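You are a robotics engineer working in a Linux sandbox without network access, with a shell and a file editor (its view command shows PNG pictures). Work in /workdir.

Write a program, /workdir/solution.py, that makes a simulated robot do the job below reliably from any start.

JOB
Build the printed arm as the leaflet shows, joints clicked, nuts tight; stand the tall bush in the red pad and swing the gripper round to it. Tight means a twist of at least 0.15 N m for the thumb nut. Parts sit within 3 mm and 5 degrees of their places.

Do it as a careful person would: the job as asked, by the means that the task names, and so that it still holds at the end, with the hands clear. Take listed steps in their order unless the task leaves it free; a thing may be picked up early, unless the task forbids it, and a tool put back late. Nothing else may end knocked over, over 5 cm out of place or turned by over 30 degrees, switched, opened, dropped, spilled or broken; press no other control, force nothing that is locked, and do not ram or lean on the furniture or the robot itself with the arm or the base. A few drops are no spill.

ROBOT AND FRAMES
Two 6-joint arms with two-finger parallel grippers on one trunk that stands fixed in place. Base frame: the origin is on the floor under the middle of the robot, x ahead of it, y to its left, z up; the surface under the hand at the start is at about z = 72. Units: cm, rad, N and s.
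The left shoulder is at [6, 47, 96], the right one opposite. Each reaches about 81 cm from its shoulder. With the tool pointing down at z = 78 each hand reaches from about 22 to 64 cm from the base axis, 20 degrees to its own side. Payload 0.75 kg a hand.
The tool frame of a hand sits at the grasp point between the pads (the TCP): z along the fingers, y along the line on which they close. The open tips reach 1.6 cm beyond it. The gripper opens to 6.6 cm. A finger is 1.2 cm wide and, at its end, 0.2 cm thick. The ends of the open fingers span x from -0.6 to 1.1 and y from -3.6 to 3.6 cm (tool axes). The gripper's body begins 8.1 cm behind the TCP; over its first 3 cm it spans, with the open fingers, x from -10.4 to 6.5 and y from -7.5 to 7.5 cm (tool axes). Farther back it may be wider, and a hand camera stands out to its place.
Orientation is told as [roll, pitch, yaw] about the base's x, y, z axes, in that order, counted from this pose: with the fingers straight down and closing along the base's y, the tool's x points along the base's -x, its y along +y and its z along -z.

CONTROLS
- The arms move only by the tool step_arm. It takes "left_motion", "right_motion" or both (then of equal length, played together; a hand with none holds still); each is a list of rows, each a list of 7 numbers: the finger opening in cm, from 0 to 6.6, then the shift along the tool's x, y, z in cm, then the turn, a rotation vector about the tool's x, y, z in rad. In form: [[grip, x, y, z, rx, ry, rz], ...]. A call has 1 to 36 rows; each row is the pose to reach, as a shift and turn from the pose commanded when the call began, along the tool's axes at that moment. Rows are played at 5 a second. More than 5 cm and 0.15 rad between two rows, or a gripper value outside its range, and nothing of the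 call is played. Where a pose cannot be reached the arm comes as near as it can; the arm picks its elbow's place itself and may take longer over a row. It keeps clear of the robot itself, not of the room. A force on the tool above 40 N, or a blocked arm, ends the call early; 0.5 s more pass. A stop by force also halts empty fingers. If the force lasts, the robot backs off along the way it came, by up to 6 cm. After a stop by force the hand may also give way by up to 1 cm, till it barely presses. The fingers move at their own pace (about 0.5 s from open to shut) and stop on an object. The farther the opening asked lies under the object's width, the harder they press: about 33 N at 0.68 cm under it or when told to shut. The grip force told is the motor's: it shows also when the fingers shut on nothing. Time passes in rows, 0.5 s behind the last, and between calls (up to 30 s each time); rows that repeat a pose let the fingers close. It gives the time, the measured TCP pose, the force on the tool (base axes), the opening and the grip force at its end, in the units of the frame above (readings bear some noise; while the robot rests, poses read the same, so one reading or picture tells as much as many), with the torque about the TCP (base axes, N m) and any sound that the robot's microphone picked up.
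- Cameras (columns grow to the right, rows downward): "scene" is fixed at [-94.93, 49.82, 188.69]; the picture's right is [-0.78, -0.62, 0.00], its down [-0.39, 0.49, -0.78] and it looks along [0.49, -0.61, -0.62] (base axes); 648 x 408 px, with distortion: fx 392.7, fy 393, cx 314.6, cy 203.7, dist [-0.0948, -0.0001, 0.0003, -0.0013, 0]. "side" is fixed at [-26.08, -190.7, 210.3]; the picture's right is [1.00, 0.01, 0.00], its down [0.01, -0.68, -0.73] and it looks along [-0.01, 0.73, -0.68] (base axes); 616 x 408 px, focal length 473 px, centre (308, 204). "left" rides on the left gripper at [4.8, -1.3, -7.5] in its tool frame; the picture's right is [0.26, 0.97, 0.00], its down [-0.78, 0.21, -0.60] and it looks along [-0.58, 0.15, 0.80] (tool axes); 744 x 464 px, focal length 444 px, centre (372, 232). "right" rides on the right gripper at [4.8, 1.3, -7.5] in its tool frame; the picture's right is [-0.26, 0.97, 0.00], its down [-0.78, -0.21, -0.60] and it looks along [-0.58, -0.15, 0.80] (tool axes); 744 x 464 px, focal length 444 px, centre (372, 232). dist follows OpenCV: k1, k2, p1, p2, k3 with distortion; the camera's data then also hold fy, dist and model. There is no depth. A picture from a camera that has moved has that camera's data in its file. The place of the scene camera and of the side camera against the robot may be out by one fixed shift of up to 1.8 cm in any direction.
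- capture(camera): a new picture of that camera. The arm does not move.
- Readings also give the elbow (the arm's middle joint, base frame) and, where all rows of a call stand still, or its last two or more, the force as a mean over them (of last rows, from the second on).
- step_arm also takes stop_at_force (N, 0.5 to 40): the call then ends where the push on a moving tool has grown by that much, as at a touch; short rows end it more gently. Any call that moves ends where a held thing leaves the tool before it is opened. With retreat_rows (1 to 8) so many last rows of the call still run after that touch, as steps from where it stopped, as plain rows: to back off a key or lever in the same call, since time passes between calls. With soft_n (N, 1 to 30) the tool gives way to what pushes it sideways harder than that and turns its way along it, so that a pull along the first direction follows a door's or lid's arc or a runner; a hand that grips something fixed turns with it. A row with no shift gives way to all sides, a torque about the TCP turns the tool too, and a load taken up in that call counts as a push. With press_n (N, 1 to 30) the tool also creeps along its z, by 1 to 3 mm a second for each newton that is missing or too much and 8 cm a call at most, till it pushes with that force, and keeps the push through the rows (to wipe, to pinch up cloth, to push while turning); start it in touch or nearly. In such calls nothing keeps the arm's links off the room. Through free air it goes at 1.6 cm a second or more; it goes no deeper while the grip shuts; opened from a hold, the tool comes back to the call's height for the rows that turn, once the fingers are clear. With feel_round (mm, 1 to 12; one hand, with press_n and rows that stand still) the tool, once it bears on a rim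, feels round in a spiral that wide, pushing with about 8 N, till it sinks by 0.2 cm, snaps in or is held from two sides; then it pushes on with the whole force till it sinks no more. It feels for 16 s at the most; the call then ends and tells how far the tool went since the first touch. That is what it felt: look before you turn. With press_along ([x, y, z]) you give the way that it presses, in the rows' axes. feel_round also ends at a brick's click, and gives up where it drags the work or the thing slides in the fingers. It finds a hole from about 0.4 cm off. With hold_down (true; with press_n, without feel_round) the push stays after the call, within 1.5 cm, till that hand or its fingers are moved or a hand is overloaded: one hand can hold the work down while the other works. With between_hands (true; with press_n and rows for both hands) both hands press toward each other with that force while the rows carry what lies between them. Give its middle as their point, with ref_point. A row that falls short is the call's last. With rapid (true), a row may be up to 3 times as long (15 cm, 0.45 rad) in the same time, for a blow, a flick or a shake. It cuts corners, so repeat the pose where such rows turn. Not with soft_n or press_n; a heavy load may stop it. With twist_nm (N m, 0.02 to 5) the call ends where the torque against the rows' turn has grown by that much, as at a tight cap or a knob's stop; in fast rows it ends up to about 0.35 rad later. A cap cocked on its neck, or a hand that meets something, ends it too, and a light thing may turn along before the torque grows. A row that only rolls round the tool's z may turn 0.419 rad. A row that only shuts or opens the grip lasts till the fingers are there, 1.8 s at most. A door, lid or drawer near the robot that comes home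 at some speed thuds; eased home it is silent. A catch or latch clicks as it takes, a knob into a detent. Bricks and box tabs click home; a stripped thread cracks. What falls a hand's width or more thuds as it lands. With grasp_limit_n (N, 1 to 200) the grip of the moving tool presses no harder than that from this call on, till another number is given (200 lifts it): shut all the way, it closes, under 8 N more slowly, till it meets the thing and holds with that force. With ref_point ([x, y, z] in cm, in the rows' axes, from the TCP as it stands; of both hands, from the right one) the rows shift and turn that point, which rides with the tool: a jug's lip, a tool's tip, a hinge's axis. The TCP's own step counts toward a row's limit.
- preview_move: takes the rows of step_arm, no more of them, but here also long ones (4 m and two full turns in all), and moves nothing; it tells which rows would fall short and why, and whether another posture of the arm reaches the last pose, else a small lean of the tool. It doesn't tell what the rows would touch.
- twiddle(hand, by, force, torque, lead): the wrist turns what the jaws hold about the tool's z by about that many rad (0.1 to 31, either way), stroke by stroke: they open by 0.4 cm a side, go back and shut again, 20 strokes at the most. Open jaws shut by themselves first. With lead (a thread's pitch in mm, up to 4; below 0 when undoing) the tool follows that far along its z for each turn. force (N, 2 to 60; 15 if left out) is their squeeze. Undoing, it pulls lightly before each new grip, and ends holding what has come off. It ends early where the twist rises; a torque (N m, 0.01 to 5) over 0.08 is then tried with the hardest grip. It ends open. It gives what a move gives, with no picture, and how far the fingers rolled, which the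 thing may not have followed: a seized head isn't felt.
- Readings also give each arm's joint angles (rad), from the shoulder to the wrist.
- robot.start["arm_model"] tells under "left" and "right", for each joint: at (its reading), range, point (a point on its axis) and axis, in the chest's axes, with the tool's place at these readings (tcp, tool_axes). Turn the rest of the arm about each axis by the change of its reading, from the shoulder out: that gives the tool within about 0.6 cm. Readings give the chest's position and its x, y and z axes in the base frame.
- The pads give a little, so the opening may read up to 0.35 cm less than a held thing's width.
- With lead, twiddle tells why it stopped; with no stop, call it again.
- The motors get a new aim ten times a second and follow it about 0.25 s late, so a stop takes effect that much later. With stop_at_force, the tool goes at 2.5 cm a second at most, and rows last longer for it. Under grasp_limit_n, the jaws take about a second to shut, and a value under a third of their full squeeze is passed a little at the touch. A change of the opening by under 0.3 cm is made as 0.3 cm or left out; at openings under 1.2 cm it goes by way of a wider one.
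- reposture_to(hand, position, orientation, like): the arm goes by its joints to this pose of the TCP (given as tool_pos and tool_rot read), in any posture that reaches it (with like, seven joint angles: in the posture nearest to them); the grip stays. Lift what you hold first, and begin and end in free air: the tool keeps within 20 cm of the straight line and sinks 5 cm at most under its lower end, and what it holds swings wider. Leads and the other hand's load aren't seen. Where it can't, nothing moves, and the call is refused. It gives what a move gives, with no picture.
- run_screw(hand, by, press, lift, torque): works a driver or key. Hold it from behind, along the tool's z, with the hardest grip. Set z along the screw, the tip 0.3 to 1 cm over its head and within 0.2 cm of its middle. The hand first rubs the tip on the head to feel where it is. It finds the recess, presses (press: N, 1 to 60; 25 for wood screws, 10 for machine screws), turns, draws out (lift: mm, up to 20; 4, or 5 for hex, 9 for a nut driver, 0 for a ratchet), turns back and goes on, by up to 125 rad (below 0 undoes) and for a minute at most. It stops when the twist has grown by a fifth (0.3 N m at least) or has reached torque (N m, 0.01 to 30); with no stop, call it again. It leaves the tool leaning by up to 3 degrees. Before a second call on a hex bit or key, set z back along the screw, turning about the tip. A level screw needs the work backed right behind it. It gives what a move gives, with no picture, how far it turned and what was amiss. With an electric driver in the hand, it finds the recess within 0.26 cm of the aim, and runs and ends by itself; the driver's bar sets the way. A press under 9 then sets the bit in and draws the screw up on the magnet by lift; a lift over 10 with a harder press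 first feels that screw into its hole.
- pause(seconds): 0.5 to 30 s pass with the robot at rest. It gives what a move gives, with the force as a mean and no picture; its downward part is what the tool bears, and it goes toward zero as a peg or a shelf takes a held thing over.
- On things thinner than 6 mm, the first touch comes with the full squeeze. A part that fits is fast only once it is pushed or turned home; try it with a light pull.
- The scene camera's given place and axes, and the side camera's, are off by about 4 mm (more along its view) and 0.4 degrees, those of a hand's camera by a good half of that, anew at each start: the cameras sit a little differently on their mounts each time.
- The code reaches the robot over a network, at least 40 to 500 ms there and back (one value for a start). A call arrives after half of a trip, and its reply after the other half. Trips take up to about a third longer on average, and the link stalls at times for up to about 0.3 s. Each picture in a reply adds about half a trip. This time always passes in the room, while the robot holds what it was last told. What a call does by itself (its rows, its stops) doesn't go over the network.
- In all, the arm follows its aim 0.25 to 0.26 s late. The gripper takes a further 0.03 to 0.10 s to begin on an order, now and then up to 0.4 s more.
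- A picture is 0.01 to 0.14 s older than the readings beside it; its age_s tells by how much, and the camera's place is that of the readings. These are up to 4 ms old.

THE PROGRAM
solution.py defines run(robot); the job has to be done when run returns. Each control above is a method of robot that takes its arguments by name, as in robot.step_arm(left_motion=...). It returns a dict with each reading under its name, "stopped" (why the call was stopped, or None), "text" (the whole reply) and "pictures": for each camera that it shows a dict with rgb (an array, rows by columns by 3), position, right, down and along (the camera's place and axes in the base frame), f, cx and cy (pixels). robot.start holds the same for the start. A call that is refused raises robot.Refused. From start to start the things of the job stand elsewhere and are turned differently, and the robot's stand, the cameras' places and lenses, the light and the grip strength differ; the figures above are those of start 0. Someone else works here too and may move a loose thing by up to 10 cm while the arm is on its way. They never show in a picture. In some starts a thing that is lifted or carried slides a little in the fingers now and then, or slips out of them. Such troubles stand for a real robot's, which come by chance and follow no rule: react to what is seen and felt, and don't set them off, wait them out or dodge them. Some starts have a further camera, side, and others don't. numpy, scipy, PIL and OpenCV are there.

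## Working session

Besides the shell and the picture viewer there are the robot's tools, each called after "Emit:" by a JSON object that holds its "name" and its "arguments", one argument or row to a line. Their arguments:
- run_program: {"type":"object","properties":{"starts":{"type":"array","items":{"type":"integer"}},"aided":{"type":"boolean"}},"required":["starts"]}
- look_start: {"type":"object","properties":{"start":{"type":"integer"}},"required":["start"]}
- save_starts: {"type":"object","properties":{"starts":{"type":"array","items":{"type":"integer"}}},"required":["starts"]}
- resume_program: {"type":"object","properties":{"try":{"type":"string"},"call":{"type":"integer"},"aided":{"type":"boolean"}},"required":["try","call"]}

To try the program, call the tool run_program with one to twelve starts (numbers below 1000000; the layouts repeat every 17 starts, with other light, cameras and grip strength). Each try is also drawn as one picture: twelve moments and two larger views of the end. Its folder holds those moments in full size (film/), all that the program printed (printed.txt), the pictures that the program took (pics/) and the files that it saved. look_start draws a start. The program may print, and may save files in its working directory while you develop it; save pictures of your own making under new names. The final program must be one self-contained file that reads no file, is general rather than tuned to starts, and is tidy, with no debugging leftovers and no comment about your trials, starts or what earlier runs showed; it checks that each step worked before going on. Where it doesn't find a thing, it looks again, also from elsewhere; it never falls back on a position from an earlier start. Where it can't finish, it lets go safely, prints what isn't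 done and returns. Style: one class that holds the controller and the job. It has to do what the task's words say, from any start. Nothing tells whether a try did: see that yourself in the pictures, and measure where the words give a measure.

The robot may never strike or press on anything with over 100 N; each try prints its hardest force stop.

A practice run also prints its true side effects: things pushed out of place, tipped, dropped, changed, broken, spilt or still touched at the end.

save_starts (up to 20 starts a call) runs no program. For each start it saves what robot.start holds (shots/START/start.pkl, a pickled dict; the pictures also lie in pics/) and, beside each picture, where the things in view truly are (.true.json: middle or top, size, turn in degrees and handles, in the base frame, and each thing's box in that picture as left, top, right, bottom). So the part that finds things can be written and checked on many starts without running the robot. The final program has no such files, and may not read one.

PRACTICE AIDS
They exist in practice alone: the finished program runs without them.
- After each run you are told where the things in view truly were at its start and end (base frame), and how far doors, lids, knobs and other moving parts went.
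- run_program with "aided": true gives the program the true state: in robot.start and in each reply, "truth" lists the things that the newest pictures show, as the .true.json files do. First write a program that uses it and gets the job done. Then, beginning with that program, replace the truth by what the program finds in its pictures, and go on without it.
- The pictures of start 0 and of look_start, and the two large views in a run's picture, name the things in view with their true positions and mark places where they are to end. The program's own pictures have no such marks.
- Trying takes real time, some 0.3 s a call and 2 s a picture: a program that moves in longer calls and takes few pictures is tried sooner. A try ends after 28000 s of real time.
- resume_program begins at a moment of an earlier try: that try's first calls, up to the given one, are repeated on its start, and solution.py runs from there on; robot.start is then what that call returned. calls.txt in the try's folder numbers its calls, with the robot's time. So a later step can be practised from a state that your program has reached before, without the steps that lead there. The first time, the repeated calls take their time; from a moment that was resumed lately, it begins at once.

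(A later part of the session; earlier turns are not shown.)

```bash
cd /workdir; cat src/p5*
```

```text
    # -------------------------------------------------------------- finding things

    def missing(self):
        return [name for name in NAMES if name not in self.things()]

    def scan(self, view):
        """Tracks what a picture shows, and searches it for what is missing."""
        if not self.arms[view.hand].calibrated:
            self.calibrate(view)
        self.study(view, ["stand"])
        if "stand" not in self.nodes:
            self.search(view, ["stand"])
        if "stand" in self.nodes and self.missing():
            self.search(view, self.missing())

    def survey(self, wanted, thorough=False):
        """Looks over the table till the wanted things are found, each round from other sides."""
        for lap, (swing, reach) in enumerate(((0, 36), (0.5, 40), (-0.4, 32))):
            for hand, side in (("right", -1), ("left", 1)):
                for x, y, azimuth, tilt in SURVEY:
                    if not set(wanted) & set(self.missing()) and (lap or not thorough):
                        return
                    pose = self.facing(hand, np.array([x, side * y, TABLE]), reach, pointing(-side * (azimuth + swing), tilt))
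                    if self.ease(hand, [pose])[0] < np.inf:
                        with suppress(Setback):
                            self.park(OTHER[hand])
                            self.travel(hand, pose, OPEN)
                            self.scan(self.snap(hand))

    def inspect(self, name):
        """Tells from several near views on which side a fallen thing lies."""
        sort, rests = self.nodes[name].kind, self.rests[name]
        point, merits, views = carry(self.pose(name), sort.body.centre), np.zeros(len(rests)), 0
        hands = sorted(self.arms, key=lambda hand: norm(point - self.arms[hand].shoulder))
        for (reach, *tilts), hand in product(((15, -0.2, 0.1), (15, 0.3, 0.5), (26, 0.25, 0.4)), hands):
            radial = bearing(point - self.arms[hand].shoulder)
            tools = np.array([self.facing(hand, point, reach + 2 * sort.body.radius, pointing(radial + swing, tilt), 130)
                              for swing in np.linspace(-1.5, 1.5, 7) for tilt in tilts])
            for tool in thin(tools[self.ease(hand, tools) < np.inf], 4 - views) if views < 4 else ():
                self.park(OTHER[hand])
                self.travel(hand, tool, OPEN)
                self.nodes[name].lost, view, views = True, self.snap(hand), views + 1
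                self.study(view)
                found = [result for result in self.sightings(view, sort, rests)
                         if norm(carry(self.pose(view.camera) @ result.pose, sort.body.centre) - point) < 2]
                merits += [max([0] + [(result.score - GOOD) * np.sqrt(len(result.edges)) for result in found if result.rest is rest])
                           for rest in rests]
                self.nodes[name].lost = False
        if merits.any():
            self.trace3("inspected %s %s" % (name, merits.round(1)))
            self.rests[name], self.nodes[name].lost = [rests[np.argmax(merits)]], True
            self.search(view, [name])
            self.survey([name])

    # -------------------------------------------------------------- planning

    def ease(self, hand, poses, opening=OPEN, obstacles=None, least=1.5, spare=0.0):
        """A cost for each pose of the tool; infinite where it is out of reach, without the least room,
        or without so much bend to spare in elbow and wrist."""
        shoulder, obstacles = self.arms[hand].shoulder, self.obstacles() if obstacles is None else obstacles
        poses, bend = np.array(poses), self.bend(hand, STRETCHED)
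        reached = norm(carry(poses, [-HAND * Z])[:, 0] - shoulder, axis=1) < UPPER_ARM + FOREARM
        joints, costs = np.zeros((len(poses), 6)), np.full(len(poses), np.inf)
        for n in np.flatnonzero(reached):
            joints[n] = backward(shoulder, poses[n])
            reading = joints[n] - bend
            if slack(reading) > 0.02 and slack(reading - spare * BENDS) > 0:
                costs[n] = 0.25 / (slack(reading) + 0.1) + 25 * max(0, 0.95 - reading[2]) ** 2
        good = np.flatnonzero(costs < np.inf)
        if len(good):
            room = self.room(hand, joints[good], obstacles, opening)
            costs[good] += np.where(room > least, 0.6 / np.maximum(room, 0.01), np.inf)
        return costs

    def ease_at_work(self, hand, tools, opening, obstacles, away):
        """Like ease, for a hand whose fingertips have to come very near things; away are the poses that it comes from."""
        costs = np.zeros(len(tools))
        for weight, poses, least in ((0.2, tools, 0.05), (0.8, tools @ shift(z=-1.3), 0.3), (0.3, away, 0.3)):
            good = costs < np.inf
            if good.any():
                costs[good] += weight * self.ease(hand, poses[good], opening, obstacles, least)
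        return costs

    def pick_costs(self, hand, name, poses, grasps=None):
        """The cost of gripping a thing that lies at each of some poses, in each of the usual ways or of others."""
        grasps, poses = grasps_of(kind_of(name)) if grasps is None else grasps, np.array(poses)
        obstacles, costs = self.obstacles([name]), np.zeros((len(poses), len(grasps)))
        for opening in {grasp.opening for grasp in grasps}:
            alike = [n for n, grasp in enumerate(grasps) if grasp.opening == opening]
            tools = (poses[:, None] @ np.array([grasps[n].entry for n in alike])).reshape(-1, 4, 4)
            costs[:, alike] = self.ease_at_work(hand, tools, opening, obstacles, tools @ shift(z=-APPROACH)).reshape(len(poses), -1)
        return costs + [0.5 * grasp.cost + 0.1 * grasp.roll for grasp in grasps]

    def seat_costs(self, hand, name, seat, free):
        """For each way to hold a thing, the least cost of seating it, and the seat's turn for that."""
        grasps, turns = grasps_of(kind_of(name)), twins(kind_of(name))
        obstacles, up = self.obstacles([name]), seat[:3, 2]
        costs = np.full((len(grasps), len(turns)), np.inf)
        for width in {grasp.width for grasp in grasps if grasp.cost < 3}:
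            which = [n for n, grasp in enumerate(grasps) if grasp.width == width and grasp.cost < 3]
            tools = np.array([seat @ twin @ grasps[n].pose for n in which for twin in turns])
            _, first, again = np.unique(tools.round(3) + 0.0, axis=0, return_index=True, return_inverse=True)
            cost = self.ease_at_work(hand, tools[first], width + 0.4, obstacles, shift(*(free + HOVER) * up) @ tools[first])
            costs[which] = cost[again.ravel()].reshape(len(which), -1)
        costs += np.array([grasp.cost + 0.3 * grasp.roll for grasp in grasps])[:, None]
        return costs.min(1), [turns[n] for n in costs.argmin(1)]

    def outlook(self, hand, name, others):
        """A pose from which a hand's camera best tells how a thing stands to others."""
        poses = {thing: self.pose(thing) for thing in (name, *others)}
        point = poses[name][:3, 3]
        radial = bearing(point - self.arms[hand].shoulder)
        tools = np.array([self.facing(hand, point, reach, pointing(radial + swing, tilt, roll), 190)
                          for swing in np.linspace(-1.5, 1.5, 11) for reach in (16, 22)
                          for tilt, roll in ((0.15, 0), (0.5, 0), (0.85, 0), (1.0, PI), (1.45, PI))])
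        costs = self.ease(hand, tools, least=2.2)
        good = np.flatnonzero(costs < np.inf)
        joints = np.array([backward(self.arms[hand].shoulder, tools[n]) for n in good]).reshape(-1, 6)
        good = good[self.room(hand, joints, self.other_arm(hand), OPEN, enough=4.5) > 4] if len(good) else good
        prior = inverse(self.doubt_between(others[0], name) + 1e-8 * np.eye(6))
        view, best = self.arms[hand].view, (np.inf, None)
        for n in good:
            camera, infos = tools[n] @ self.nodes[hand + " camera"].local, []
            for thing, pose in poses.items():
                seen = inverse(camera) @ pose
                edges = self.shown(view, self.nodes[thing].kind.body, seen, self.blockers(camera, hand, thing), 120)
                axes = adjoint(inverse(pose) @ poses[name])
                info = information(seen, edges, edge_terms(view, seen, edges)[2], 0.5)[0] if len(edges) > 12 else 0 * prior
                infos.append(axes.T @ info @ axes + np.eye(6))
            doubt = inverse(0.3 * prior + inverse(inverse(infos[0]) + inverse(sum(infos[1:]))))
            cost = np.sqrt(np.diag(doubt) @ [1, 1, 0.3, 2, 2, 4]) + 0.004 * costs[n]
            best = min(best, (cost, n), key=lambda entry: entry[0])
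        return None if best[1] is None else tools[best[1]]

    # -------------------------------------------------------------- taking things up

    def confirm(self, hand, name):
        """Whether a thing is seen where it was; a thing that looks much alike both ways round is tried both ways."""
        view, node = self.snap(hand), self.nodes[name]
        if kind_of(name) in ("foot", "column", "bracket"):
            results = [self.track(view, name, [0.1, 0.1, 0, 0, 0, 0.03], start) for start in (HERE, turn(PI * Z))]
            if all(results) and results[1].score > results[0].score + 0.01:
                self.put(name, "table", self.between("table", name) @ turn(PI * Z), np.zeros(6))
                self.skid(name, 0.2)
        score = self.study(view, [name]).get(name, 0)
        if score < 0.8 * node.kind.score:
            node.lost = True
            self.search(view, self.missing())
            return False
        return True

    def close_on(self, hand, name, grasp):
        """From in front of a thing, moves in and shuts the jaws on it."""
        arm = self.arms[hand]
        self.glide(hand, self.pose(name) @ grasp.entry @ shift(z=-1.6), grip=grasp.opening)
        if self.look(hand, [name]).get(name, 1) < 0.2 and self.loose(name) or self.nodes[name].lost:
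            self.nodes[name].lost = True
            raise Setback(f"the {kind_of(name)} is gone from its place")
        tool = self.pose(name) @ grasp.entry
        self.advance(hand, tool, PINCH, tool[:3, 2], patience=2)
        self.grip(hand, 0)
        if abs(arm.opening - grasp.width + 0.15) > 0.4:
            self.grip(hand, grasp.opening)
            self.glide(hand, self.pose(hand) @ shift(z=-APPROACH))
            if self.loose(name):
                self.skid(name, 0.3)
            raise Setback(f"the jaws missed the {kind_of(name)}")

    def hold(self, hand, name, grasp):
        """Takes in that a thing is now held in a grasp."""
        self.arms[hand].width, self.nodes[name].score = self.arms[hand].opening, 0.0
        self.attach(name, hand)
        pinch = grasp.pose @ shift(*PINCH)
        self.loosen(name, [0.08, 0.3, 0.08, 0.05, 0.04, 0.05], pinch)
        rows = adjoint(inverse(pinch))[[1, 3, 5]] / [[0.04], [0.02], [0.02]]
        self.learn(hand, name, inverse(grasp.pose), rows.T @ rows)

    def lift(self, hand):
        """Takes a held thing off the table by the straight way that keeps farthest from all others."""
        pose, shares = self.pose(hand), np.linspace(0.25, 1, 4)

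        def room(goal):
            joints = along(self.arms[hand].shoulder, [blend(pose, goal, share) for share in shares], self.joints(hand))
            return min(1.2, *self.room(hand, joints, self.obstacles(), load=self.load(hand)) / shares) - 5 * (slack(joints[-1]) < 0)

        self.glide(hand, max((shift(z=rise) @ pose @ shift(z=-back) for rise, back in ((3, 0), (2, 3), (1, 6), (0.4, 6))), key=room))

    def pick(self, hand, name, grasp):
        tool = self.pose(name) @ grasp.entry
        self.park(OTHER[hand])
        self.travel(hand, tool @ shift(z=-APPROACH), OPEN)
        if not self.confirm(hand, name) or norm(self.pose(name) @ grasp.entry - tool) > 1.5:
            raise Setback(f"the {kind_of(name)} has been moved")
        self.close_on(hand, name, grasp)
        self.hold(hand, name, grasp)
        self.lift(hand)
        self.check_hold(hand, name)

    def take_over(self, hand, name, grasp, pose):
        """Has the other hand bring a thing to a pose in the air, and takes it from there."""
        giver = OTHER[hand]
        self.park(hand)
        self.travel(giver, pose @ self.between(name, giver))
        self.check_hold(giver, name)
        self.travel(hand, self.pose(name) @ grasp.pose @ shift(z=-APPROACH), OPEN, insist=False)
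        self.look(hand, [name])
        self.close_on(hand, name, grasp)
        self.hold(hand, name, grasp)
        self.grip(giver, min(OPEN, self.arms[giver].opening + 1.4))
        self.glide(giver, self.pose(giver) @ shift(z=-APPROACH))
        self.check_hold(hand, name)
        self.look(giver, [name])

    def check_hold(self, hand, name):
        """Looks where a held thing sits in the jaws now."""
        view, node, pinch = self.snap(hand), self.nodes[name], self.between(name, hand) @ shift(*PINCH)
        self.loosen(name, [0.03, 0.01, 0.03, 0.004, 0.015, 0.004], pinch)
        result = self.track(view, name)
        if result and result.score < max(0.85 * node.score, 0.75 * node.kind.score):
            self.loosen(name, [0.25, 0.02, 0.25, 0.02, 0.12, 0.02], pinch)
        node.score = self.study(view, [name]).get(name, 0)

    def shove(self, name):
        """Pushes a thing with the shut jaws toward a place where it can be gripped; False where there is no room to."""
        body, pose, obstacles = self.nodes[name].kind.body, self.pose(name), self.obstacles([name])
        middle, plans = np.r_[carry(pose, body.pieces[0]).mean(0)[:2], TABLE], []
        tools = np.array([pinching(middle, *way, low=0.35) for way in product(np.arange(12) * PI / 6, (0, 0.3, 0.6, 0.9), (0, PI))])
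        for angle, length in product(bearing(self.pose("stand")[:3, 0]) + np.arange(12) * PI / 6, (3.5, 6)):
            way = np.array([np.cos(angle), np.sin(angle), 0])
            poses = np.array([shift(*share * length * way) @ pose for share in (0, 0.15, 0.5, 1)])
            room = np.min([gaps(body, inverse(place) @ poses, other, 3) for other, place in obstacles], 0)
            if room.min() > min(room[0] - 0.15, 0.5):
                behind = np.max((middle - carry(pose, body.corners)) @ way) + 1.0
                starts = shift(*-behind * way) @ tools
                later = min(20, *(self.pick_costs(hand, name, poses[-1:]).min() for hand in self.arms)) - room[-1]
                for hand in self.arms:
                    costs = sum(self.ease(hand, shift(z=rise) @ starts, 0, None, 0.15) for rise in (0, 2))
                    costs += sum(self.ease(hand, shift(*share * (length + 0.7) * way) @ starts, 0, obstacles, 0.15) for share in (0.5, 1))
                    plans.append((later + 0.3 * (costs.min() + length) + self.failures[angle], hand, starts[np.argmin(costs)], angle, way, length))
        cost, hand, tool, angle, way, length = min(plans, key=lambda plan: plan[0], default=[np.inf] * 6)
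        if cost == np.inf:
            return False
        self.trace3("shove %s %s %.1f %s %s %s" % (name, hand, cost, way, length, tool[:3, 2]))
        self.failures[angle] += 3
        self.park(OTHER[hand])
        self.travel(hand, shift(z=2) @ tool, 0)
        self.look(hand, [name])
        if norm(self.pose(name) - pose) < 1 and not self.nodes[name].lost:
            tool = self.pose(name) @ inverse(pose) @ tool
            self.advance(hand, tool, TIP, -Z, patience=2)
            self.advance(hand, shift(*(length + 0.7) * way) @ tool, TIP, way)
            self.glide(hand, shift(*-0.5 * way) @ self.pose(hand))
            self.glide(hand, shift(z=2) @ self.pose(hand))
            self.nodes[name].lost = True
        return True

    def relocate(self, name, later):
        """Takes a thing to a spot where it can be gripped among later obstacles; False where no grip reaches it."""
        usual, far = grasps_of(kind_of(name)), far_grasps(kind_of(name))
        ways = [(cost, hand, usual[n]) for (hand, n), cost in self.pickings(name).items()] or [
            (cost, hand, grasp) for hand in self.arms for cost, grasp in zip(self.pick_costs(hand, name, [self.pose(name)], far)[0], far)]
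        cost, hand, grasp = min(ways, key=lambda way: way[0], default=[np.inf] * 3)
        if cost < np.inf:
            self.trace3("relocate %s %s %.1f w%.1f t%.0f r%.0f" % (name, hand, cost, grasp.width, np.degrees(grasp.tilt), grasp.roll))
            self.pick(hand, name, grasp)
            self.put_down(hand, name, later)
            self.survey([name])
        return cost < np.inf

    def put_down(self, hand, name, later=()):
        """Leaves a held thing on a free spot of the table, on any side that the grip allows."""
        obstacles, opening = [*self.obstacles(), *later], min(OPEN, self.arms[hand].opening + 0.6)
        for rise, rest in product((0, 0.7, 2, 5), rests_of(kind_of(name))):
            tools = shift(z=rise) @ self.free_spots(name, rest) @ self.between(name, hand)
            costs = self.ease_at_work(hand, tools, opening, obstacles, shift(z=3) @ tools)
            if np.any(costs < np.inf):
                self.travel(hand, shift(z=3) @ tools[np.argmin(costs)])
                self.advance(hand, shift(z=-0.1) @ tools[np.argmin(costs)], PINCH, -Z, patience=2)
                break
        self.lose(name)
        self.grip(hand, opening)
        self.glide(hand, self.pose(hand) @ shift(z=-4))

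    def recover(self):
        """Frees both hands and parks them."""
        for hand, arm in self.arms.items():
            if arm.grip == 0 and not self.held(hand):
                self.grip(hand, min(OPEN, arm.opening + 1))
                self.glide(hand, self.pose(hand) @ shift(z=-4))
        for hand in self.arms:
            for name in self.held(hand):
                with suppress(Setback):
                    self.park(OTHER[hand])
                self.put_down(hand, name)
        with suppress(Setback):
            self.park("left")
        self.park("right")
        self.park("left")
```

```bash
cd /workdir; cat src/p3.py
```

```text
def costs_of(ways):
    return {key: way.cost for key, way in ways.items()}


def ranked(costs, hand):
    """The numbers of a hand's grasps, the cheapest first."""
    return np.array(sorted((n for owner, n in costs if owner == hand), key=lambda n: costs[hand, n]), int)


def merged(*tables):
    """The cheapest way of several tables for each hand and grasp that has one."""
    entries = sorted((entry for table in tables for entry in table.items()), key=lambda entry: -entry[1].cost)
    return {key: way for key, way in entries if way.cost < np.inf}


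def cheapest(costs, ways):
    """The least sum of a grasp's cost and of its way's, and that hand and grasp."""
    return min(((cost + ways[key].cost, key) for key, cost in costs.items() if key in ways), default=(np.inf, None))


class Setback(Exception):
    """A step went wrong in a way that another try may mend."""


class ArmBuilder:
    """The controller and the job.

    A node is a hand, a camera or a thing. Each but a hand has a pose in its parent's frame, and
    each has six places in the filter's state for the twist by which that pose is corrected.
    """

    def __init__(self, robot):
        self.robot, self.task = robot, None
        self.state, self.doubt = np.zeros(0), np.zeros((0, 0))
        self.nodes, self.arms, self.sounds, self.failures = {}, {}, set(), Counter()
        self.rests = {name: [KINDS[kind_of(name)].rest] for name in NAMES}
        for hand, side in (("left", -1), ("right", 1)):
            shoulder = np.add(robot.start["chest position"], [6, -47 * side, 0])
            read, picture = tool_reading(robot.start, hand), robot.start["pictures"][hand]
            mount = inverse(read) @ frame(picture["right"], picture["down"], picture["along"], picture["position"])
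            joints = backward(shoulder, read, joint_reading(robot.start, hand))
            self.arms[hand] = Record(shoulder=shoulder, mount=mount, joints=joints, aim=forward(shoulder, joints + DROOP),
                                     rest=DROOP, way=np.zeros(6),
                                     grip=OPEN, width=0.0, opening=robot.start[hand + "_grip_width"], errors=self.widen(ARM_ERRORS),
                                     view=view_of(picture), calibrated=False)
            self.add(hand, None, HERE, WANDER)
            self.add(hand + " camera", hand, mount, MOUNT)

    # -------------------------------------------------------------- the estimate

    def widen(self, sigmas):
        self.state = np.r_[self.state, np.zeros(len(sigmas))]
        self.doubt = block_diag(self.doubt, np.diag(np.square(sigmas)))
        return slice(len(self.state) - len(sigmas), len(self.state))

    def add(self, name, parent, local, sigmas, kind=None):
        self.nodes[name] = Record(parent=parent, local=local, slot=self.widen(sigmas), kind=kind, score=0.0, lost=False)

    def things(self):
        return [name for name, node in self.nodes.items() if node.kind and not node.lost]

    def root(self, name):
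        return name if self.nodes[name].parent in (None, "table") else self.root(self.nodes[name].parent)

    def bend(self, hand, joints):
        """By how much the joints truly stand off their readings."""
        arm = self.arms[hand]
        errors = self.state[arm.errors]
        return errors[:6] + errors[6:] * levers(arm.shoulder, joints)

    def joints(self, hand):
        return self.arms[hand].joints + self.bend(hand, self.arms[hand].joints)

    def pose(self, name):
        if name == "table":
            return shift(z=TABLE)
        node = self.nodes[name]
        base = self.pose(node.parent) if node.parent else forward(self.arms[name].shoulder, self.joints(name))
        return base @ node.local @ pose_of(self.state[node.slot])

    def rates(self, name):
        """The twist of a node in the base frame for a change of each place of the state."""
        if name == "table":
            return np.zeros((6, len(self.state)))
        node = self.nodes[name]
        rates = self.rates(node.parent or "table")
        rates[:, node.slot] = adjoint(self.pose(name))
        if not node.parent:
            arm = self.arms[name]
            columns = jacobian(arm.shoulder, self.joints(name))
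            rates[:, arm.errors] = np.c_[columns, columns * levers(arm.shoulder, arm.joints)]
        return rates

    def between(self, base, name):
        return inverse(self.pose(base)) @ self.pose(name)

    def link(self, base, name):
        """Like rates, for a node's pose against another's, in its own axes."""
        return adjoint(inverse(self.pose(name))) @ (self.rates(name) - self.rates(base))

    def doubt_between(self, base, name):
        link = self.link(base, name)
        return link @ self.doubt @ link.T

    def learn(self, base, name, pose, info, pull=0.0):
        """Takes in that a node lies at about this pose in another's frame."""
        before = self.state.copy()
        for _ in range(3):
            link, miss = self.link(base, name), twist_of(inverse(pose) @ self.between(base, name))
            gain = self.doubt @ link.T @ inverse(np.eye(6) + info @ link @ self.doubt @ link.T)
            self.state = before + gain @ (pull - info @ (miss + link @ (before - self.state)))
            if norm(miss[:3]) < 0.3 and norm(miss[3:]) < 0.02:
                break
        self.doubt -= gain @ info @ link @ self.doubt
        self.doubt = (self.doubt + self.doubt.T) / 2

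    def loosen(self, name, sigmas, about=HERE):
        """Takes in that a node may have shifted and turned, along and about the axes of a frame in it."""
        slot, axes = self.nodes[name].slot, adjoint(about)
        self.doubt[slot, slot] += axes * np.square(sigmas) @ axes.T

    def skid(self, name, amount):
        """Takes in that a thing may have slid and turned on the table."""
        pose = self.pose(name)
        self.loosen(name, ON_TABLE * [amount, amount, 1, 1, 1, amount], inverse(pose) @ shift(*pose[:3, 3]))

    def lose(self, name):
        """Takes in that a thing has fallen, and may lie anywhere on any side."""
        self.attach(name, "table")
        self.nodes[name].lost, self.rests[name] = True, rests_of(kind_of(name))

    def attach(self, name, parent):
        """From now on a thing moves with another parent."""
        node, link, local = self.nodes[name], self.link(parent, name), self.between(parent, name)
        self.doubt[node.slot] = link @ self.doubt
        self.doubt[:, node.slot] = self.doubt @ link.T
        node.parent, node.local, self.state[node.slot] = parent, local, 0

    def put(self, name, parent, local, sigmas):
        """Starts a thing's estimate anew."""
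        node = self.nodes[name]
        node.parent, node.local, node.lost = parent, local, False
        self.state[node.slot] = self.doubt[node.slot] = self.doubt[:, node.slot] = 0
        self.loosen(name, sigmas)

    def moved(self, hand, read, like):
        """Takes in a new reading of a tool's pose; what the model of the arm misses changes as it travels."""
        arm, slot = self.arms[hand], self.nodes[hand].slot
        joints = backward(arm.shoulder, read, like)
        kept = np.exp(-norm((joints - arm.joints) * TRAVEL))
        arm.joints = joints
        self.state[slot] *= kept
        self.doubt[slot] *= kept
        self.doubt[:, slot] *= kept
        self.loosen(hand, WANDER * np.sqrt(1 - kept ** 2))

    # -------------------------------------------------------------- looking

    def arm_bodies(self, hand, tool=None):
        """The jaws, the palm and the forearm of a hand, as it stands or at another pose."""
        arm = self.arms[hand]
        tool, joints = (self.pose(hand), self.joints(hand)) if tool is None else (tool, backward(arm.shoulder, tool))
        return [(jaws(round(arm.opening, 1)), tool), (palm(hand), tool), (LINK, chain(arm.shoulder, joints)[3][0])]

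    def snap(self, hand):
        """A new picture, with a mask of what no arm covers."""
        view, arm = view_of(self.listen(self.robot.capture(camera=hand))["pictures"][hand]), self.arms[hand]
        self.moved(hand, view.told @ inverse(arm.mount), arm.joints)
        view.hand, view.camera, arm.view = hand, hand + " camera", view
        view.free = ~grown(silhouette(view, jaws(round(arm.opening, 1)), self.between(view.camera, hand)), 6)
        return view

    def shown(self, view, body, pose, others, most=420):
        """The edges of a body that show; its pose and the others' count in the camera's frame."""
        edges = outline_from(body, inverse(pose)[:3, 3], most)
        points = carry(pose, edges[:, :3])
        keep = within(view, project(view, points), 6) & (points[:, 2] > 2)
        for other, place, margin in others:
            if keep.any():
                back = inverse(place)
                keep[keep] = ~hides(other, carry(back, points[keep]), back[:3, 3], margin)
        return edges[keep]

    def blockers(self, camera, hand, without=None):
        """All that may hide something from a hand's camera at a pose, in the camera's frame."""
        bodies = [(self.nodes[name].kind.body, self.pose(name), 0.0) for name in self.things() if name != without]
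        bodies += [(body, pose, 0.15) for body, pose in self.arm_bodies(OTHER[hand])]
        own = jaws(round(self.arms[hand].opening, 1)), self.between(hand + " camera", hand), 0.06
        return [own] + [(body, inverse(camera) @ pose, margin) for body, pose, margin in bodies]

    def track(self, view, name, slack_=0.0, start=HERE):
        """Fits a thing to a picture, from where it is thought to be."""
        body, camera = self.nodes[name].kind.body, self.pose(view.camera)
        others = self.blockers(camera, view.hand, name)
        result = fit(view, inverse(camera) @ self.pose(name) @ start, lambda pose: self.shown(view, body, pose, others),
                     self.doubt_between(view.camera, name) + np.diag(np.square(slack_) * np.ones(6)))
        if result:
            result.whole = len(result.edges) / max(1, len(outline_from(body, inverse(result.pose)[:3, 3], 420)))
        return result

    def study(self, view, first=()):
        """Learns from all things that a picture shows; gives the score of each that should show."""
        ranges = {name: carry(self.between(view.camera, name), self.nodes[name].kind.body.centre) for name in self.things()}
        sizes = {name: self.nodes[name].kind.body.radius / norm(at) for name, at in ranges.items()}
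        ahead = [name for name, at in ranges.items() if norm(at) < 45 and unit(at)[2] + sizes[name] > 0.7 and name != "leaflet"]
        scores = {}
        for name in sorted(ahead, key=lambda name: (name not in first, -sizes[name])):
            result = self.track(view, name)
            if result:
                scores[name] = result.score
                least = 0.22 if result.scatter < 3 and not self.loose(name) else 0.75 * self.nodes[name].kind.score
                if result.score > least and result.surprise < 6 and (len(result.edges) > 45 or result.scatter < 3):
                    self.learn(view.camera, name, result.pose, result.info, result.pull)
                elif self.loose(name) and len(result.edges) > 60 and result.whole > 0.7:
                    self.nodes[name].lost = True
                self.report(view, name, result)
        return scores

    def borne(self, name):
        """Whether a thing turns with the hub."""
        return name == "hub" or name in self.nodes and self.borne(self.nodes[name].parent)

    def hub_angle(self):
        return twist_of(inverse(HUB_START) @ self.between("stand", "hub"))[5]

    def swivel(self, angle, sigma):
        """Takes in that the hub has turned by about an angle."""
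        angle = np.clip(angle, min(0, -HUB_RANGE - self.hub_angle()), max(0, -self.hub_angle()))
        self.nodes["hub"].local = self.nodes["hub"].local @ turn(angle * Z)
        self.loosen("hub", [0, 0, 0, 0, 0, sigma])

    def find_hub(self, view):
        """Where what the hub bears fits a picture badly, tries the hub at its other angles."""
        names = [name for name in self.things() if self.borne(name) and not self.nodes[name].kind.round]
        hub, before = self.nodes["hub"], self.nodes["hub"].local

        def merit(angle):
            hub.local = before @ turn(angle * Z)
            results = [self.track(view, name, [0.05, 0.05, 0.02, 0.002, 0.002, 0.03]) for name in names]
            hub.local = before
            results = [result for result in results if result]
            return sum(result.score * len(result.edges) for result in results) / (60 + sum(len(result.edges) for result in results))

        here = merit(0)
        if here < GOOD:
            best, angle = max((merit(angle), angle) for angle in np.arange(0, -HUB_RANGE, -0.1) - self.hub_angle())
            if best > max(GOOD, 1.3 * here):
                self.swivel(angle, 0.06)

    def loose(self, name):
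        return self.nodes[name].parent == "table" and name not in ("stand", "leaflet")

    def look(self, hand, first=()):
        return self.study(self.snap(hand), first)

    def report(self, view, name, result):
        pass

    def calibrate(self, view):
        """Learns how the camera sits on its hand from the edges of the jaws."""
        body = jaws(round(self.arms[view.hand].opening, 2))
        result = fit(view, self.between(view.camera, view.hand), lambda pose: self.shown(view, body, pose, []),
                     self.doubt_between(view.camera, view.hand))
        if result and result.score > GOOD:
            self.learn(view.camera, view.hand, result.pose, result.info, result.pull)
            self.arms[view.hand].calibrated = True
        self.report(view, view.hand, result)

    def sightings(self, view, sort, rests):
        """Fits of a sort of thing in those parts of a picture that nothing known takes up."""
        camera = self.pose(view.camera)
        others = self.blockers(camera, view.hand)
        view.unclaimed = np.ones_like(view.free)
        for body, pose, margin in others:
            mask = view.free if margin else view.unclaimed
            mask &= ~grown(silhouette(view, body, pose), 4)
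        axes, found = adjoint(inverse(camera)) @ self.rates(view.camera), []
        for rest in rests:
            for pose in guesses(view, camera, sort, rest):
                back = adjoint(inverse(pose)) @ axes
                flat = adjoint(inverse(rest)) * np.multiply(ON_TABLE, [1, 1, 1, 1, 1, 0.01 if on_end(sort, rest) else 1])
                flat[:, 5] *= min(1, 5 * sort.step / sort.body.radius)
                doubt = anchored(back @ self.doubt @ back.T + flat @ flat.T, pose, sort.spot, sort.step)
                result = fit(view, pose, lambda at: self.shown(view, sort.body, at, others), doubt)
                if result:
                    result.rest = rest
                    found.append(result)
        return found

    def search(self, view, wanted):
        """Looks in a picture for things that are wanted, and enters those that it finds."""
        found = []
        for kind_ in dict.fromkeys(map(kind_of, wanted)):
            rests = max((self.rests[name] for name in wanted if kind_of(name) == kind_), key=len)
            found += [(kind_, result) for result in self.sightings(view, KINDS[kind_], rests)]
        for kind_, result in sorted(found, key=lambda entry: -entry[1].score):
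            sort = KINDS[kind_]
            names = [name for name in wanted if kind_of(name) == kind_ and name not in self.things()]
            shares = stands_out(view, sort, result.pose)
            if (names and result.score > sort.score and np.all(np.greater(shares, (sort.sighted, sort.filled, sort.bare)))
                    and self.vacant(sort.body, self.pose(view.camera) @ result.pose)):
                self.report(view, kind_ + "?", result)
                self.enter(view, names[0], result)
                view.unclaimed &= ~grown(silhouette(view, sort.body, result.pose), 4)

    def vacant(self, body, pose):
        middle = carry(pose, body.pieces[0].mean(0))
        return all(distance(self.nodes[name].kind.body, carry(inverse(self.pose(name)), middle)) > 0.3 for name in self.things())

    def enter(self, view, name, result):
        """Takes a thing that was found on the table into the estimate."""
        sort, rest = KINDS[kind_of(name)], result.rest
        pose = self.between("table", view.camera) @ result.pose @ inverse(rest)
        local = shift(*pose[:2, 3]) @ turn(bearing(pose[:3, 0]) * Z) @ rest
        if name not in self.nodes:
            self.add(name, "table", local, np.zeros(6), sort)
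        self.put(name, "table", local, np.zeros(6))
        self.loosen(name, ON_TABLE * [4, 4, 1, 1, 1, 0.01 if on_end(sort, rest) else 1], inverse(rest))
        if name != "leaflet":
            self.learn(view.camera, name, result.pose, result.info, result.pull)
        if name == "stand":
            self.add("hub", "stand", HUB_START, [0.02, 0.02, 0.02, 0.002, 0.002, 0.03], KINDS["hub"])
```

```bash
cd /workdir; sed -n 272,366p src/p6.py; cat dev/sub.py; cat dev/final.py; cat mk.sh
```

```text
        """
        name, node = task.name, self.nodes[task.name]
        hand, tilt, azimuths = self.strokes_for(name, (self.pose(task.parent) @ task.seat)[:3, 3])
        arm, astray, free, firm, beyond, misses = self.arms[hand], True, [], 0, 0.0, 0
        task.hand, task.eyes = hand, [hand]
        self.put(name, task.parent, task.seat @ shift(z=self.miss(task)[2]), [0.02, 0.02, 0.05, 0.01, 0.01, 0.01])

        def poses():
            return [pinching(self.pose(name)[:3, 3], azimuth, tilt) for azimuth in azimuths]

        def off():
            return norm(carry(self.pose(hand), PINCH) - carry(poses()[0], PINCH))

        self.trace2(task, "strokes %s %.0f %s" % (hand, np.degrees(tilt), np.degrees(azimuths[[0, -1]])))
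        self.park(hand)
        helper = self.steady(OTHER[hand], poses()) if task.parent == "bracket" else self.park(OTHER[hand])
        lean, enough = 0 if helper else LEAN, 3 + (task.parent == "bracket")
        for count in range(int(30 * PI / np.ptp(azimuths))):
            if astray:
                self.travel(hand, shift(z=2.5) @ poses()[0], NUT_OPENING, insist=not helper)
                self.watch(task)
                self.advance(hand, poses()[0], PINCH, -Z)
                rest = arm.rest
            elif count % 4 == 0 or free:
                self.watch(task)
            height, end, misses, near = self.miss(task)[2], 0, misses + 1, off() < 0.45
            if near:
                self.grip(hand, 0)
            if abs(arm.opening - 2.07) < 0.2:
                staged, misses = bool(free) or height < 0.17, 0
                twists, end, carried = self.stroke(task, poses(), rest, *((3, lean) if staged else (len(azimuths) - 1, lean / 3)))
                if staged and len(free) < 3:
                    free.append(np.mean(twists))
                hard = carried < 0 or carried and helper or staged and np.mean(twists) > np.mean(free) + TWIST
                firm = firm + 1 if hard and height < 0.08 else 0
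                sunk = PITCH * (azimuths[0] - azimuths[end]) / 2 / PI
                beyond = beyond + sunk if height < 0.04 else 0
                node.local = node.local @ shift(z=-np.clip(height, 0, sunk))
                self.loosen(name, [0, 0, 0.01, 0, 0, 0])
                if staged:
                    self.grip(hand, NUT_OPENING)
                if carried and not helper:
                    self.swivel(carried, 0.4 * carried)
                    self.watch(task)
            elif misses > 2 and arm.opening < 1.2:
                self.lose(name)
                raise Setback(f"the {task.kind} has come off its stud")
            elif misses > 5:
                raise Setback(f"the jaws keep missing the {task.kind}")
            else:
                self.swivel(0, 0.1)
            self.jostle(task, 0.5)
            tight = firm == enough or beyond > 2 * PITCH
            if tight:
                break
            self.sweep(hand, poses()[end::-1], rest, None, 1.8, NUT_OPENING)
            rest, astray = (rest + arm.rest) / 2, off() > 0.35 or near and not end
            self.trace2(task, "back %.1f firm %d" % (10 * off(), firm))
            if astray:
                self.glide(hand, shift(z=2) @ self.pose(hand))
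        self.glide(hand, shift(z=3) @ self.pose(hand), grip=NUT_OPENING)
        if helper:
            self.leave_column(helper)
        self.loosen(name, [0, 0, 0.1, 0, 0, 0])
        for clamped in ("clamp", "motor") if task.parent == "bracket" else ():
            self.put(clamped, "bracket", self.nodes[clamped].seat, [0.04, 0.04, 0.05, 0.015, 0.015, 0.015])
        self.watch(task)
        self.trace2(task, "looked")
        if not tight or self.miss(task)[2] > 0.12:
            raise Setback(f"the {task.kind} isn't tight")

    # -------------------------------------------------------------- swinging the arm

    def swung(self, angle, pose):
        """A pose, turned about the hub's axis."""
        return self.pose("hub") @ turn(angle * Z) @ inverse(self.pose("hub")) @ pose

    def column_grips(self, hand):
        """The ways in which a hand can hold the column, with their costs and the tool's poses."""
        grasps = [grasp for grasp in grasps_of("column") if grasp.width > 2 and grasp.tilt > 0.9]
        tools = np.array([self.pose("column") @ grasp.pose for grasp in grasps])
        obstacles = self.obstacles(["column"])
        costs = self.ease_at_work(hand, tools, 5.0, obstacles, tools @ shift(z=-APPROACH)) + self.ease(hand, tools, 5.0, obstacles, 0.2, 0.11) / 4
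        return [Record(hand=hand, grasp=grasp, tool=tool, cost=cost) for grasp, tool, cost in zip(grasps, tools, costs) if cost < np.inf]

    def take_column(self, grip):
        self.park(OTHER[grip.hand])
        self.travel(grip.hand, grip.tool @ shift(z=-APPROACH), grip.grasp.opening)
        self.watch(Record(name="column", parent="foot"), [grip.hand])
        self.close_on(grip.hand, "column", grip.grasp)
        self.swivel(0, 0.03)

    def leave_column(self, grip):
        self.grip(grip.hand, grip.grasp.opening)
        self.glide(grip.hand, self.pose(grip.hand) @ shift(z=-APPROACH))
def sub(f,a,b,n=1):
    f='/workdir/src/%s.py'%f if '/' not in f else f
    p=open(f).read(); assert p.count(a)>=1,(f,a); open(f,'w').write(p.replace(a,b) if n==0 else p.replace(a,b,n))
def cut(f,a,b,new):
    f='/workdir/src/%s.py'%f if '/' not in f else f
    p=open(f).read(); i=p.index(a); j=p.index(b,i) if b else len(p); open(f,'w').write(p[:i]+new+p[j:])
# builds the self-contained program: python dev/final.py OUT
import re,sys,ast
s=''.join(open('/workdir/src/p%d.py'%n).read() for n in range(1,7))
s=re.sub(r'    def (trace\d?|report)\(self[^\n]*\n        pass\n\n','',s)
s=re.sub(r'^ *self\.(trace\d?|report)\([^\n]*\n','',s,flags=re.M)
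ast.parse(s); assert 'trace' not in s and 'report' not in s
open(sys.argv[1],'w').write(s); print(len(s.split('\n')),'lines')
#!/bin/bash
# mk.sh extra... : builds solution.py from src + extras
cd /workdir; cat src/p[0-9].py "$@" > solution.py; python -c "import ast;ast.parse(open('solution.py').read())"; wc -l solution.py
```

```bash
cd /workdir; sed -n 1,140p src/p2.py | cut -c1-200
```

```text
# ------------------------------------------------------------------ the robot

UPPER_ARM, FOREARM, HAND, ELBOW_SET = 30.594, 30.0, 19.97, 0.1974
TIP = np.array([0.34, 0.0, 1.61])
LOWEST = np.array([-2.9, -1.7, 0.42, -2.95, 0.2, -2.95])
HIGHEST = np.array([2.9, 1.21, 3.0, 2.95, 2.1, 2.95])
ARM_ERRORS = np.r_[np.full(6, 0.035), 0, 0.025, 0.025, 0.02, 0.02, 0]
WANDER = np.array([0.2, 0.2, 0.2, 0.01, 0.01, 0.01])
MOUNT = np.array([0.14, 0.14, 0.3, 0.004, 0.004, 0.004])
FRICTION = np.array([0.0025, 0.012, 0.007, 0.0015, 0.002, 0.002])
STIFFNESS = np.array([7500, 28000, 28000, 4500, 8000, 1000])
DROOP = np.array([0, -0.008, -0.003, 0, -0.004, 0])
STRETCHED = np.array([0, 0.9, 1, 0, 1, 0])
BENDS = np.array([0, 0, 3, 0, 1, 0])
WAIST_TORQUE = 860.0
TRAVEL = np.array([1, 1, 1, 0.6, 0.6, 0.6])
JAW_HULLS = [block((-0.15, 0.83), (0, 0.25), [1.61]) + block((-2.25, 2.05), (0.56, 2.72), [-4.3]),
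             block((-2.25, 2.3), (0.5, 2.7), [-4.3]) + block((-2.9, 2.8), (0.5, 2.9), (-5.2, -8.1))]
JAW_LINES = [((-0.14, 0, 1.614), (0.83, 0, 1.614)), ((-0.14, 0, 1.614), (-1.784, 0.441, -3)),
             ((0.83, 0.25, 1.614), (1.778, 2.179, -3))]
PLATFORM = solid(hulls=[block((10, 21), (-64, 64), (74, 84))])
LINK = solid(hulls=[block((-3.2, 3.2), (-3.2, 3.2), (-FOREARM, 3.2))])


def spins(angles, axis):
    poses = np.tile(HERE, (len(angles), 1, 1))
    poses[:, :3, :3] = Rotation.from_rotvec(np.outer(angles, axis)).as_matrix()
    return poses


def chain(shoulder, joints):
    """For a stack of joint angles, the frames behind each of the six joints, and the tool's."""
    q = np.atleast_2d(joints).T
    waist = shift(*shoulder) @ spins(q[0], Z)
    upper = waist @ spins(q[1] + ELBOW_SET, Y)
    elbow = upper @ shift(z=UPPER_ARM) @ spins(q[2] - ELBOW_SET, Y)
    fore = elbow @ shift(z=FOREARM) @ spins(q[3], Z)
    wrist = fore @ spins(q[4], Y)
    hand = wrist @ spins(q[5], Z)
    return waist, upper, elbow, fore, wrist, hand, hand @ shift(z=HAND)


def forward(shoulder, joints):
    return chain(shoulder, joints)[-1][0]


def jacobian(shoulder, joints):
    """The twist in the base frame for a turn of each joint, as columns."""
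    frames = [pose[0] for pose in chain(shoulder, joints)]
    axes = [pose[:3, column] for pose, column in zip(frames, (2, 1, 1, 2, 1, 2))]
    return np.array([np.r_[np.cross(pose[:3, 3], axis), axis] for pose, axis in zip(frames, axes)]).T


def levers(shoulder, joints):
    """How hard the hand's weight pulls on each joint, from -1 to 1."""
    columns = jacobian(shoulder, joints)
    middle = carry(forward(shoulder, joints), -10 * Z)
    return (columns[2] + np.cross(columns[3:].T, middle)[:, 2]) / [60, 60, 40, 10, 10, 10]


def tool_reading(reply, hand):
    pose = shift(*reply[hand + "_tool_pos"])
    pose[:3, :3] = Rotation.from_euler("xyz", reply[hand + "_tool_rot"]).as_matrix() * [-1, 1, -1]
    return pose


def joint_reading(reply, hand):
    side = -1 if hand == "left" else 1
    return np.delete(reply[hand + "_joint angles"], 2) * [side, 1, 1, side, 1, side]


def densify(corners, step):
    """Joint angles along straight lines through corners."""
    corners = np.array(corners)
    legs = [np.linspace(a, b, 2 + int(norm((b - a) * TRAVEL) / step))[1:] for a, b in zip(corners, corners[1:])]
    return np.concatenate([corners[:1], *legs])


def backward(shoulder, pose, like=None):
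    """The joint angles for a pose of the tool, with the wrist bent the way it is in like."""
    x, y, z = pose[:3, 3] - HAND * pose[:3, 2] - shoulder
    span = np.clip(norm([x, y, z]), 10, UPPER_ARM + FOREARM - 1e-3)
    lean, waist = np.arctan2(np.hypot(x, y), z), np.arctan2(y, x)
    upper = lean - np.arccos((UPPER_ARM ** 2 + span ** 2 - FOREARM ** 2) / (2 * UPPER_ARM * span))
    fore = lean + np.arccos((FOREARM ** 2 + span ** 2 - UPPER_ARM ** 2) / (2 * FOREARM * span))
    rest = (turn(waist * Z) @ turn(fore * Y))[:3, :3].T @ pose[:3, :3]
    wrist = np.array([bearing(rest[:, 2]), np.arccos(np.clip(rest[2, 2], -1, 1)), np.arctan2(rest[2, 1], -rest[2, 0])])
    if like is not None:
        both = [like[3:] + wrap(angles - like[3:]) for angles in (wrist, wrist * [1, -1, 1] + [PI, 0, PI])]
        wrist = min(both, key=lambda angles: norm(angles - like[3:]))
    return np.r_[waist, upper - ELBOW_SET, fore - upper + ELBOW_SET, wrist]


def along(shoulder, poses, like):
    """The joint angles for a path of poses that starts near like."""
    path = [like]
    for pose in poses:
        path.append(backward(shoulder, pose, path[-1]))
    return np.array(path[1:])


def slack(joints):
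    """How far the nearest joint is from its limit, from full stretch or from a straight wrist."""
    return min(np.min(joints - LOWEST), np.min(HIGHEST - joints))


def pointing(azimuth, tilt, roll=0.0):
    """The tool's axes when it leans from straight down toward an azimuth; unrolled, the camera is below."""
    return turn(azimuth * Z) @ turn((PI - tilt) * Y) @ turn(roll * Z)


def parked(hand):
    side = 1 if hand == "left" else -1
    return shift(36, 30 * side, 104) @ pointing(-0.5 * side, 0.35)


@lru_cache(maxsize=None)
def jaws(opening):
    both = [np.array([1, side, 1]) for side in (1, -1)]
    lines = [(*(np.add(line, Y * opening / 2) * mirror), -Z) for line in JAW_LINES for mirror in both]
    return solid(hulls=[np.add(hull, Y * opening / 2) * mirror for hull in JAW_HULLS for mirror in both], marks=lines)


@lru_cache(maxsize=None)
def palm(hand):
    side = 1.3 if hand == "right" else -1.3
    bracket = [(x, y, z) for x, z in ((-9, -9.4), (-10.6, -11.8), (-6, -15), (-2, -14.6), (-2, -12)) for y in (-3, 3)]
    return solid(hulls=[block((-2.4, 2.4), (-7.5, 7.5), (-10.4, -7.9)), block((-3.2, 3.2), (-3.2, 3.2), (-20, -10)),
                        block((2.4, 6.5), (side - 1.2, side + 1.2), (-9.5, -7.2)), bracket])


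# ------------------------------------------------------------------ the things

ON_TABLE = np.array([1.5, 1.5, 0.02, 0.003, 0.003, 0.3])
GOOD = 0.3
FRONT = turn(X * PI / 2)
PAD = (7.13, -11.71)


def pegs(level):
```

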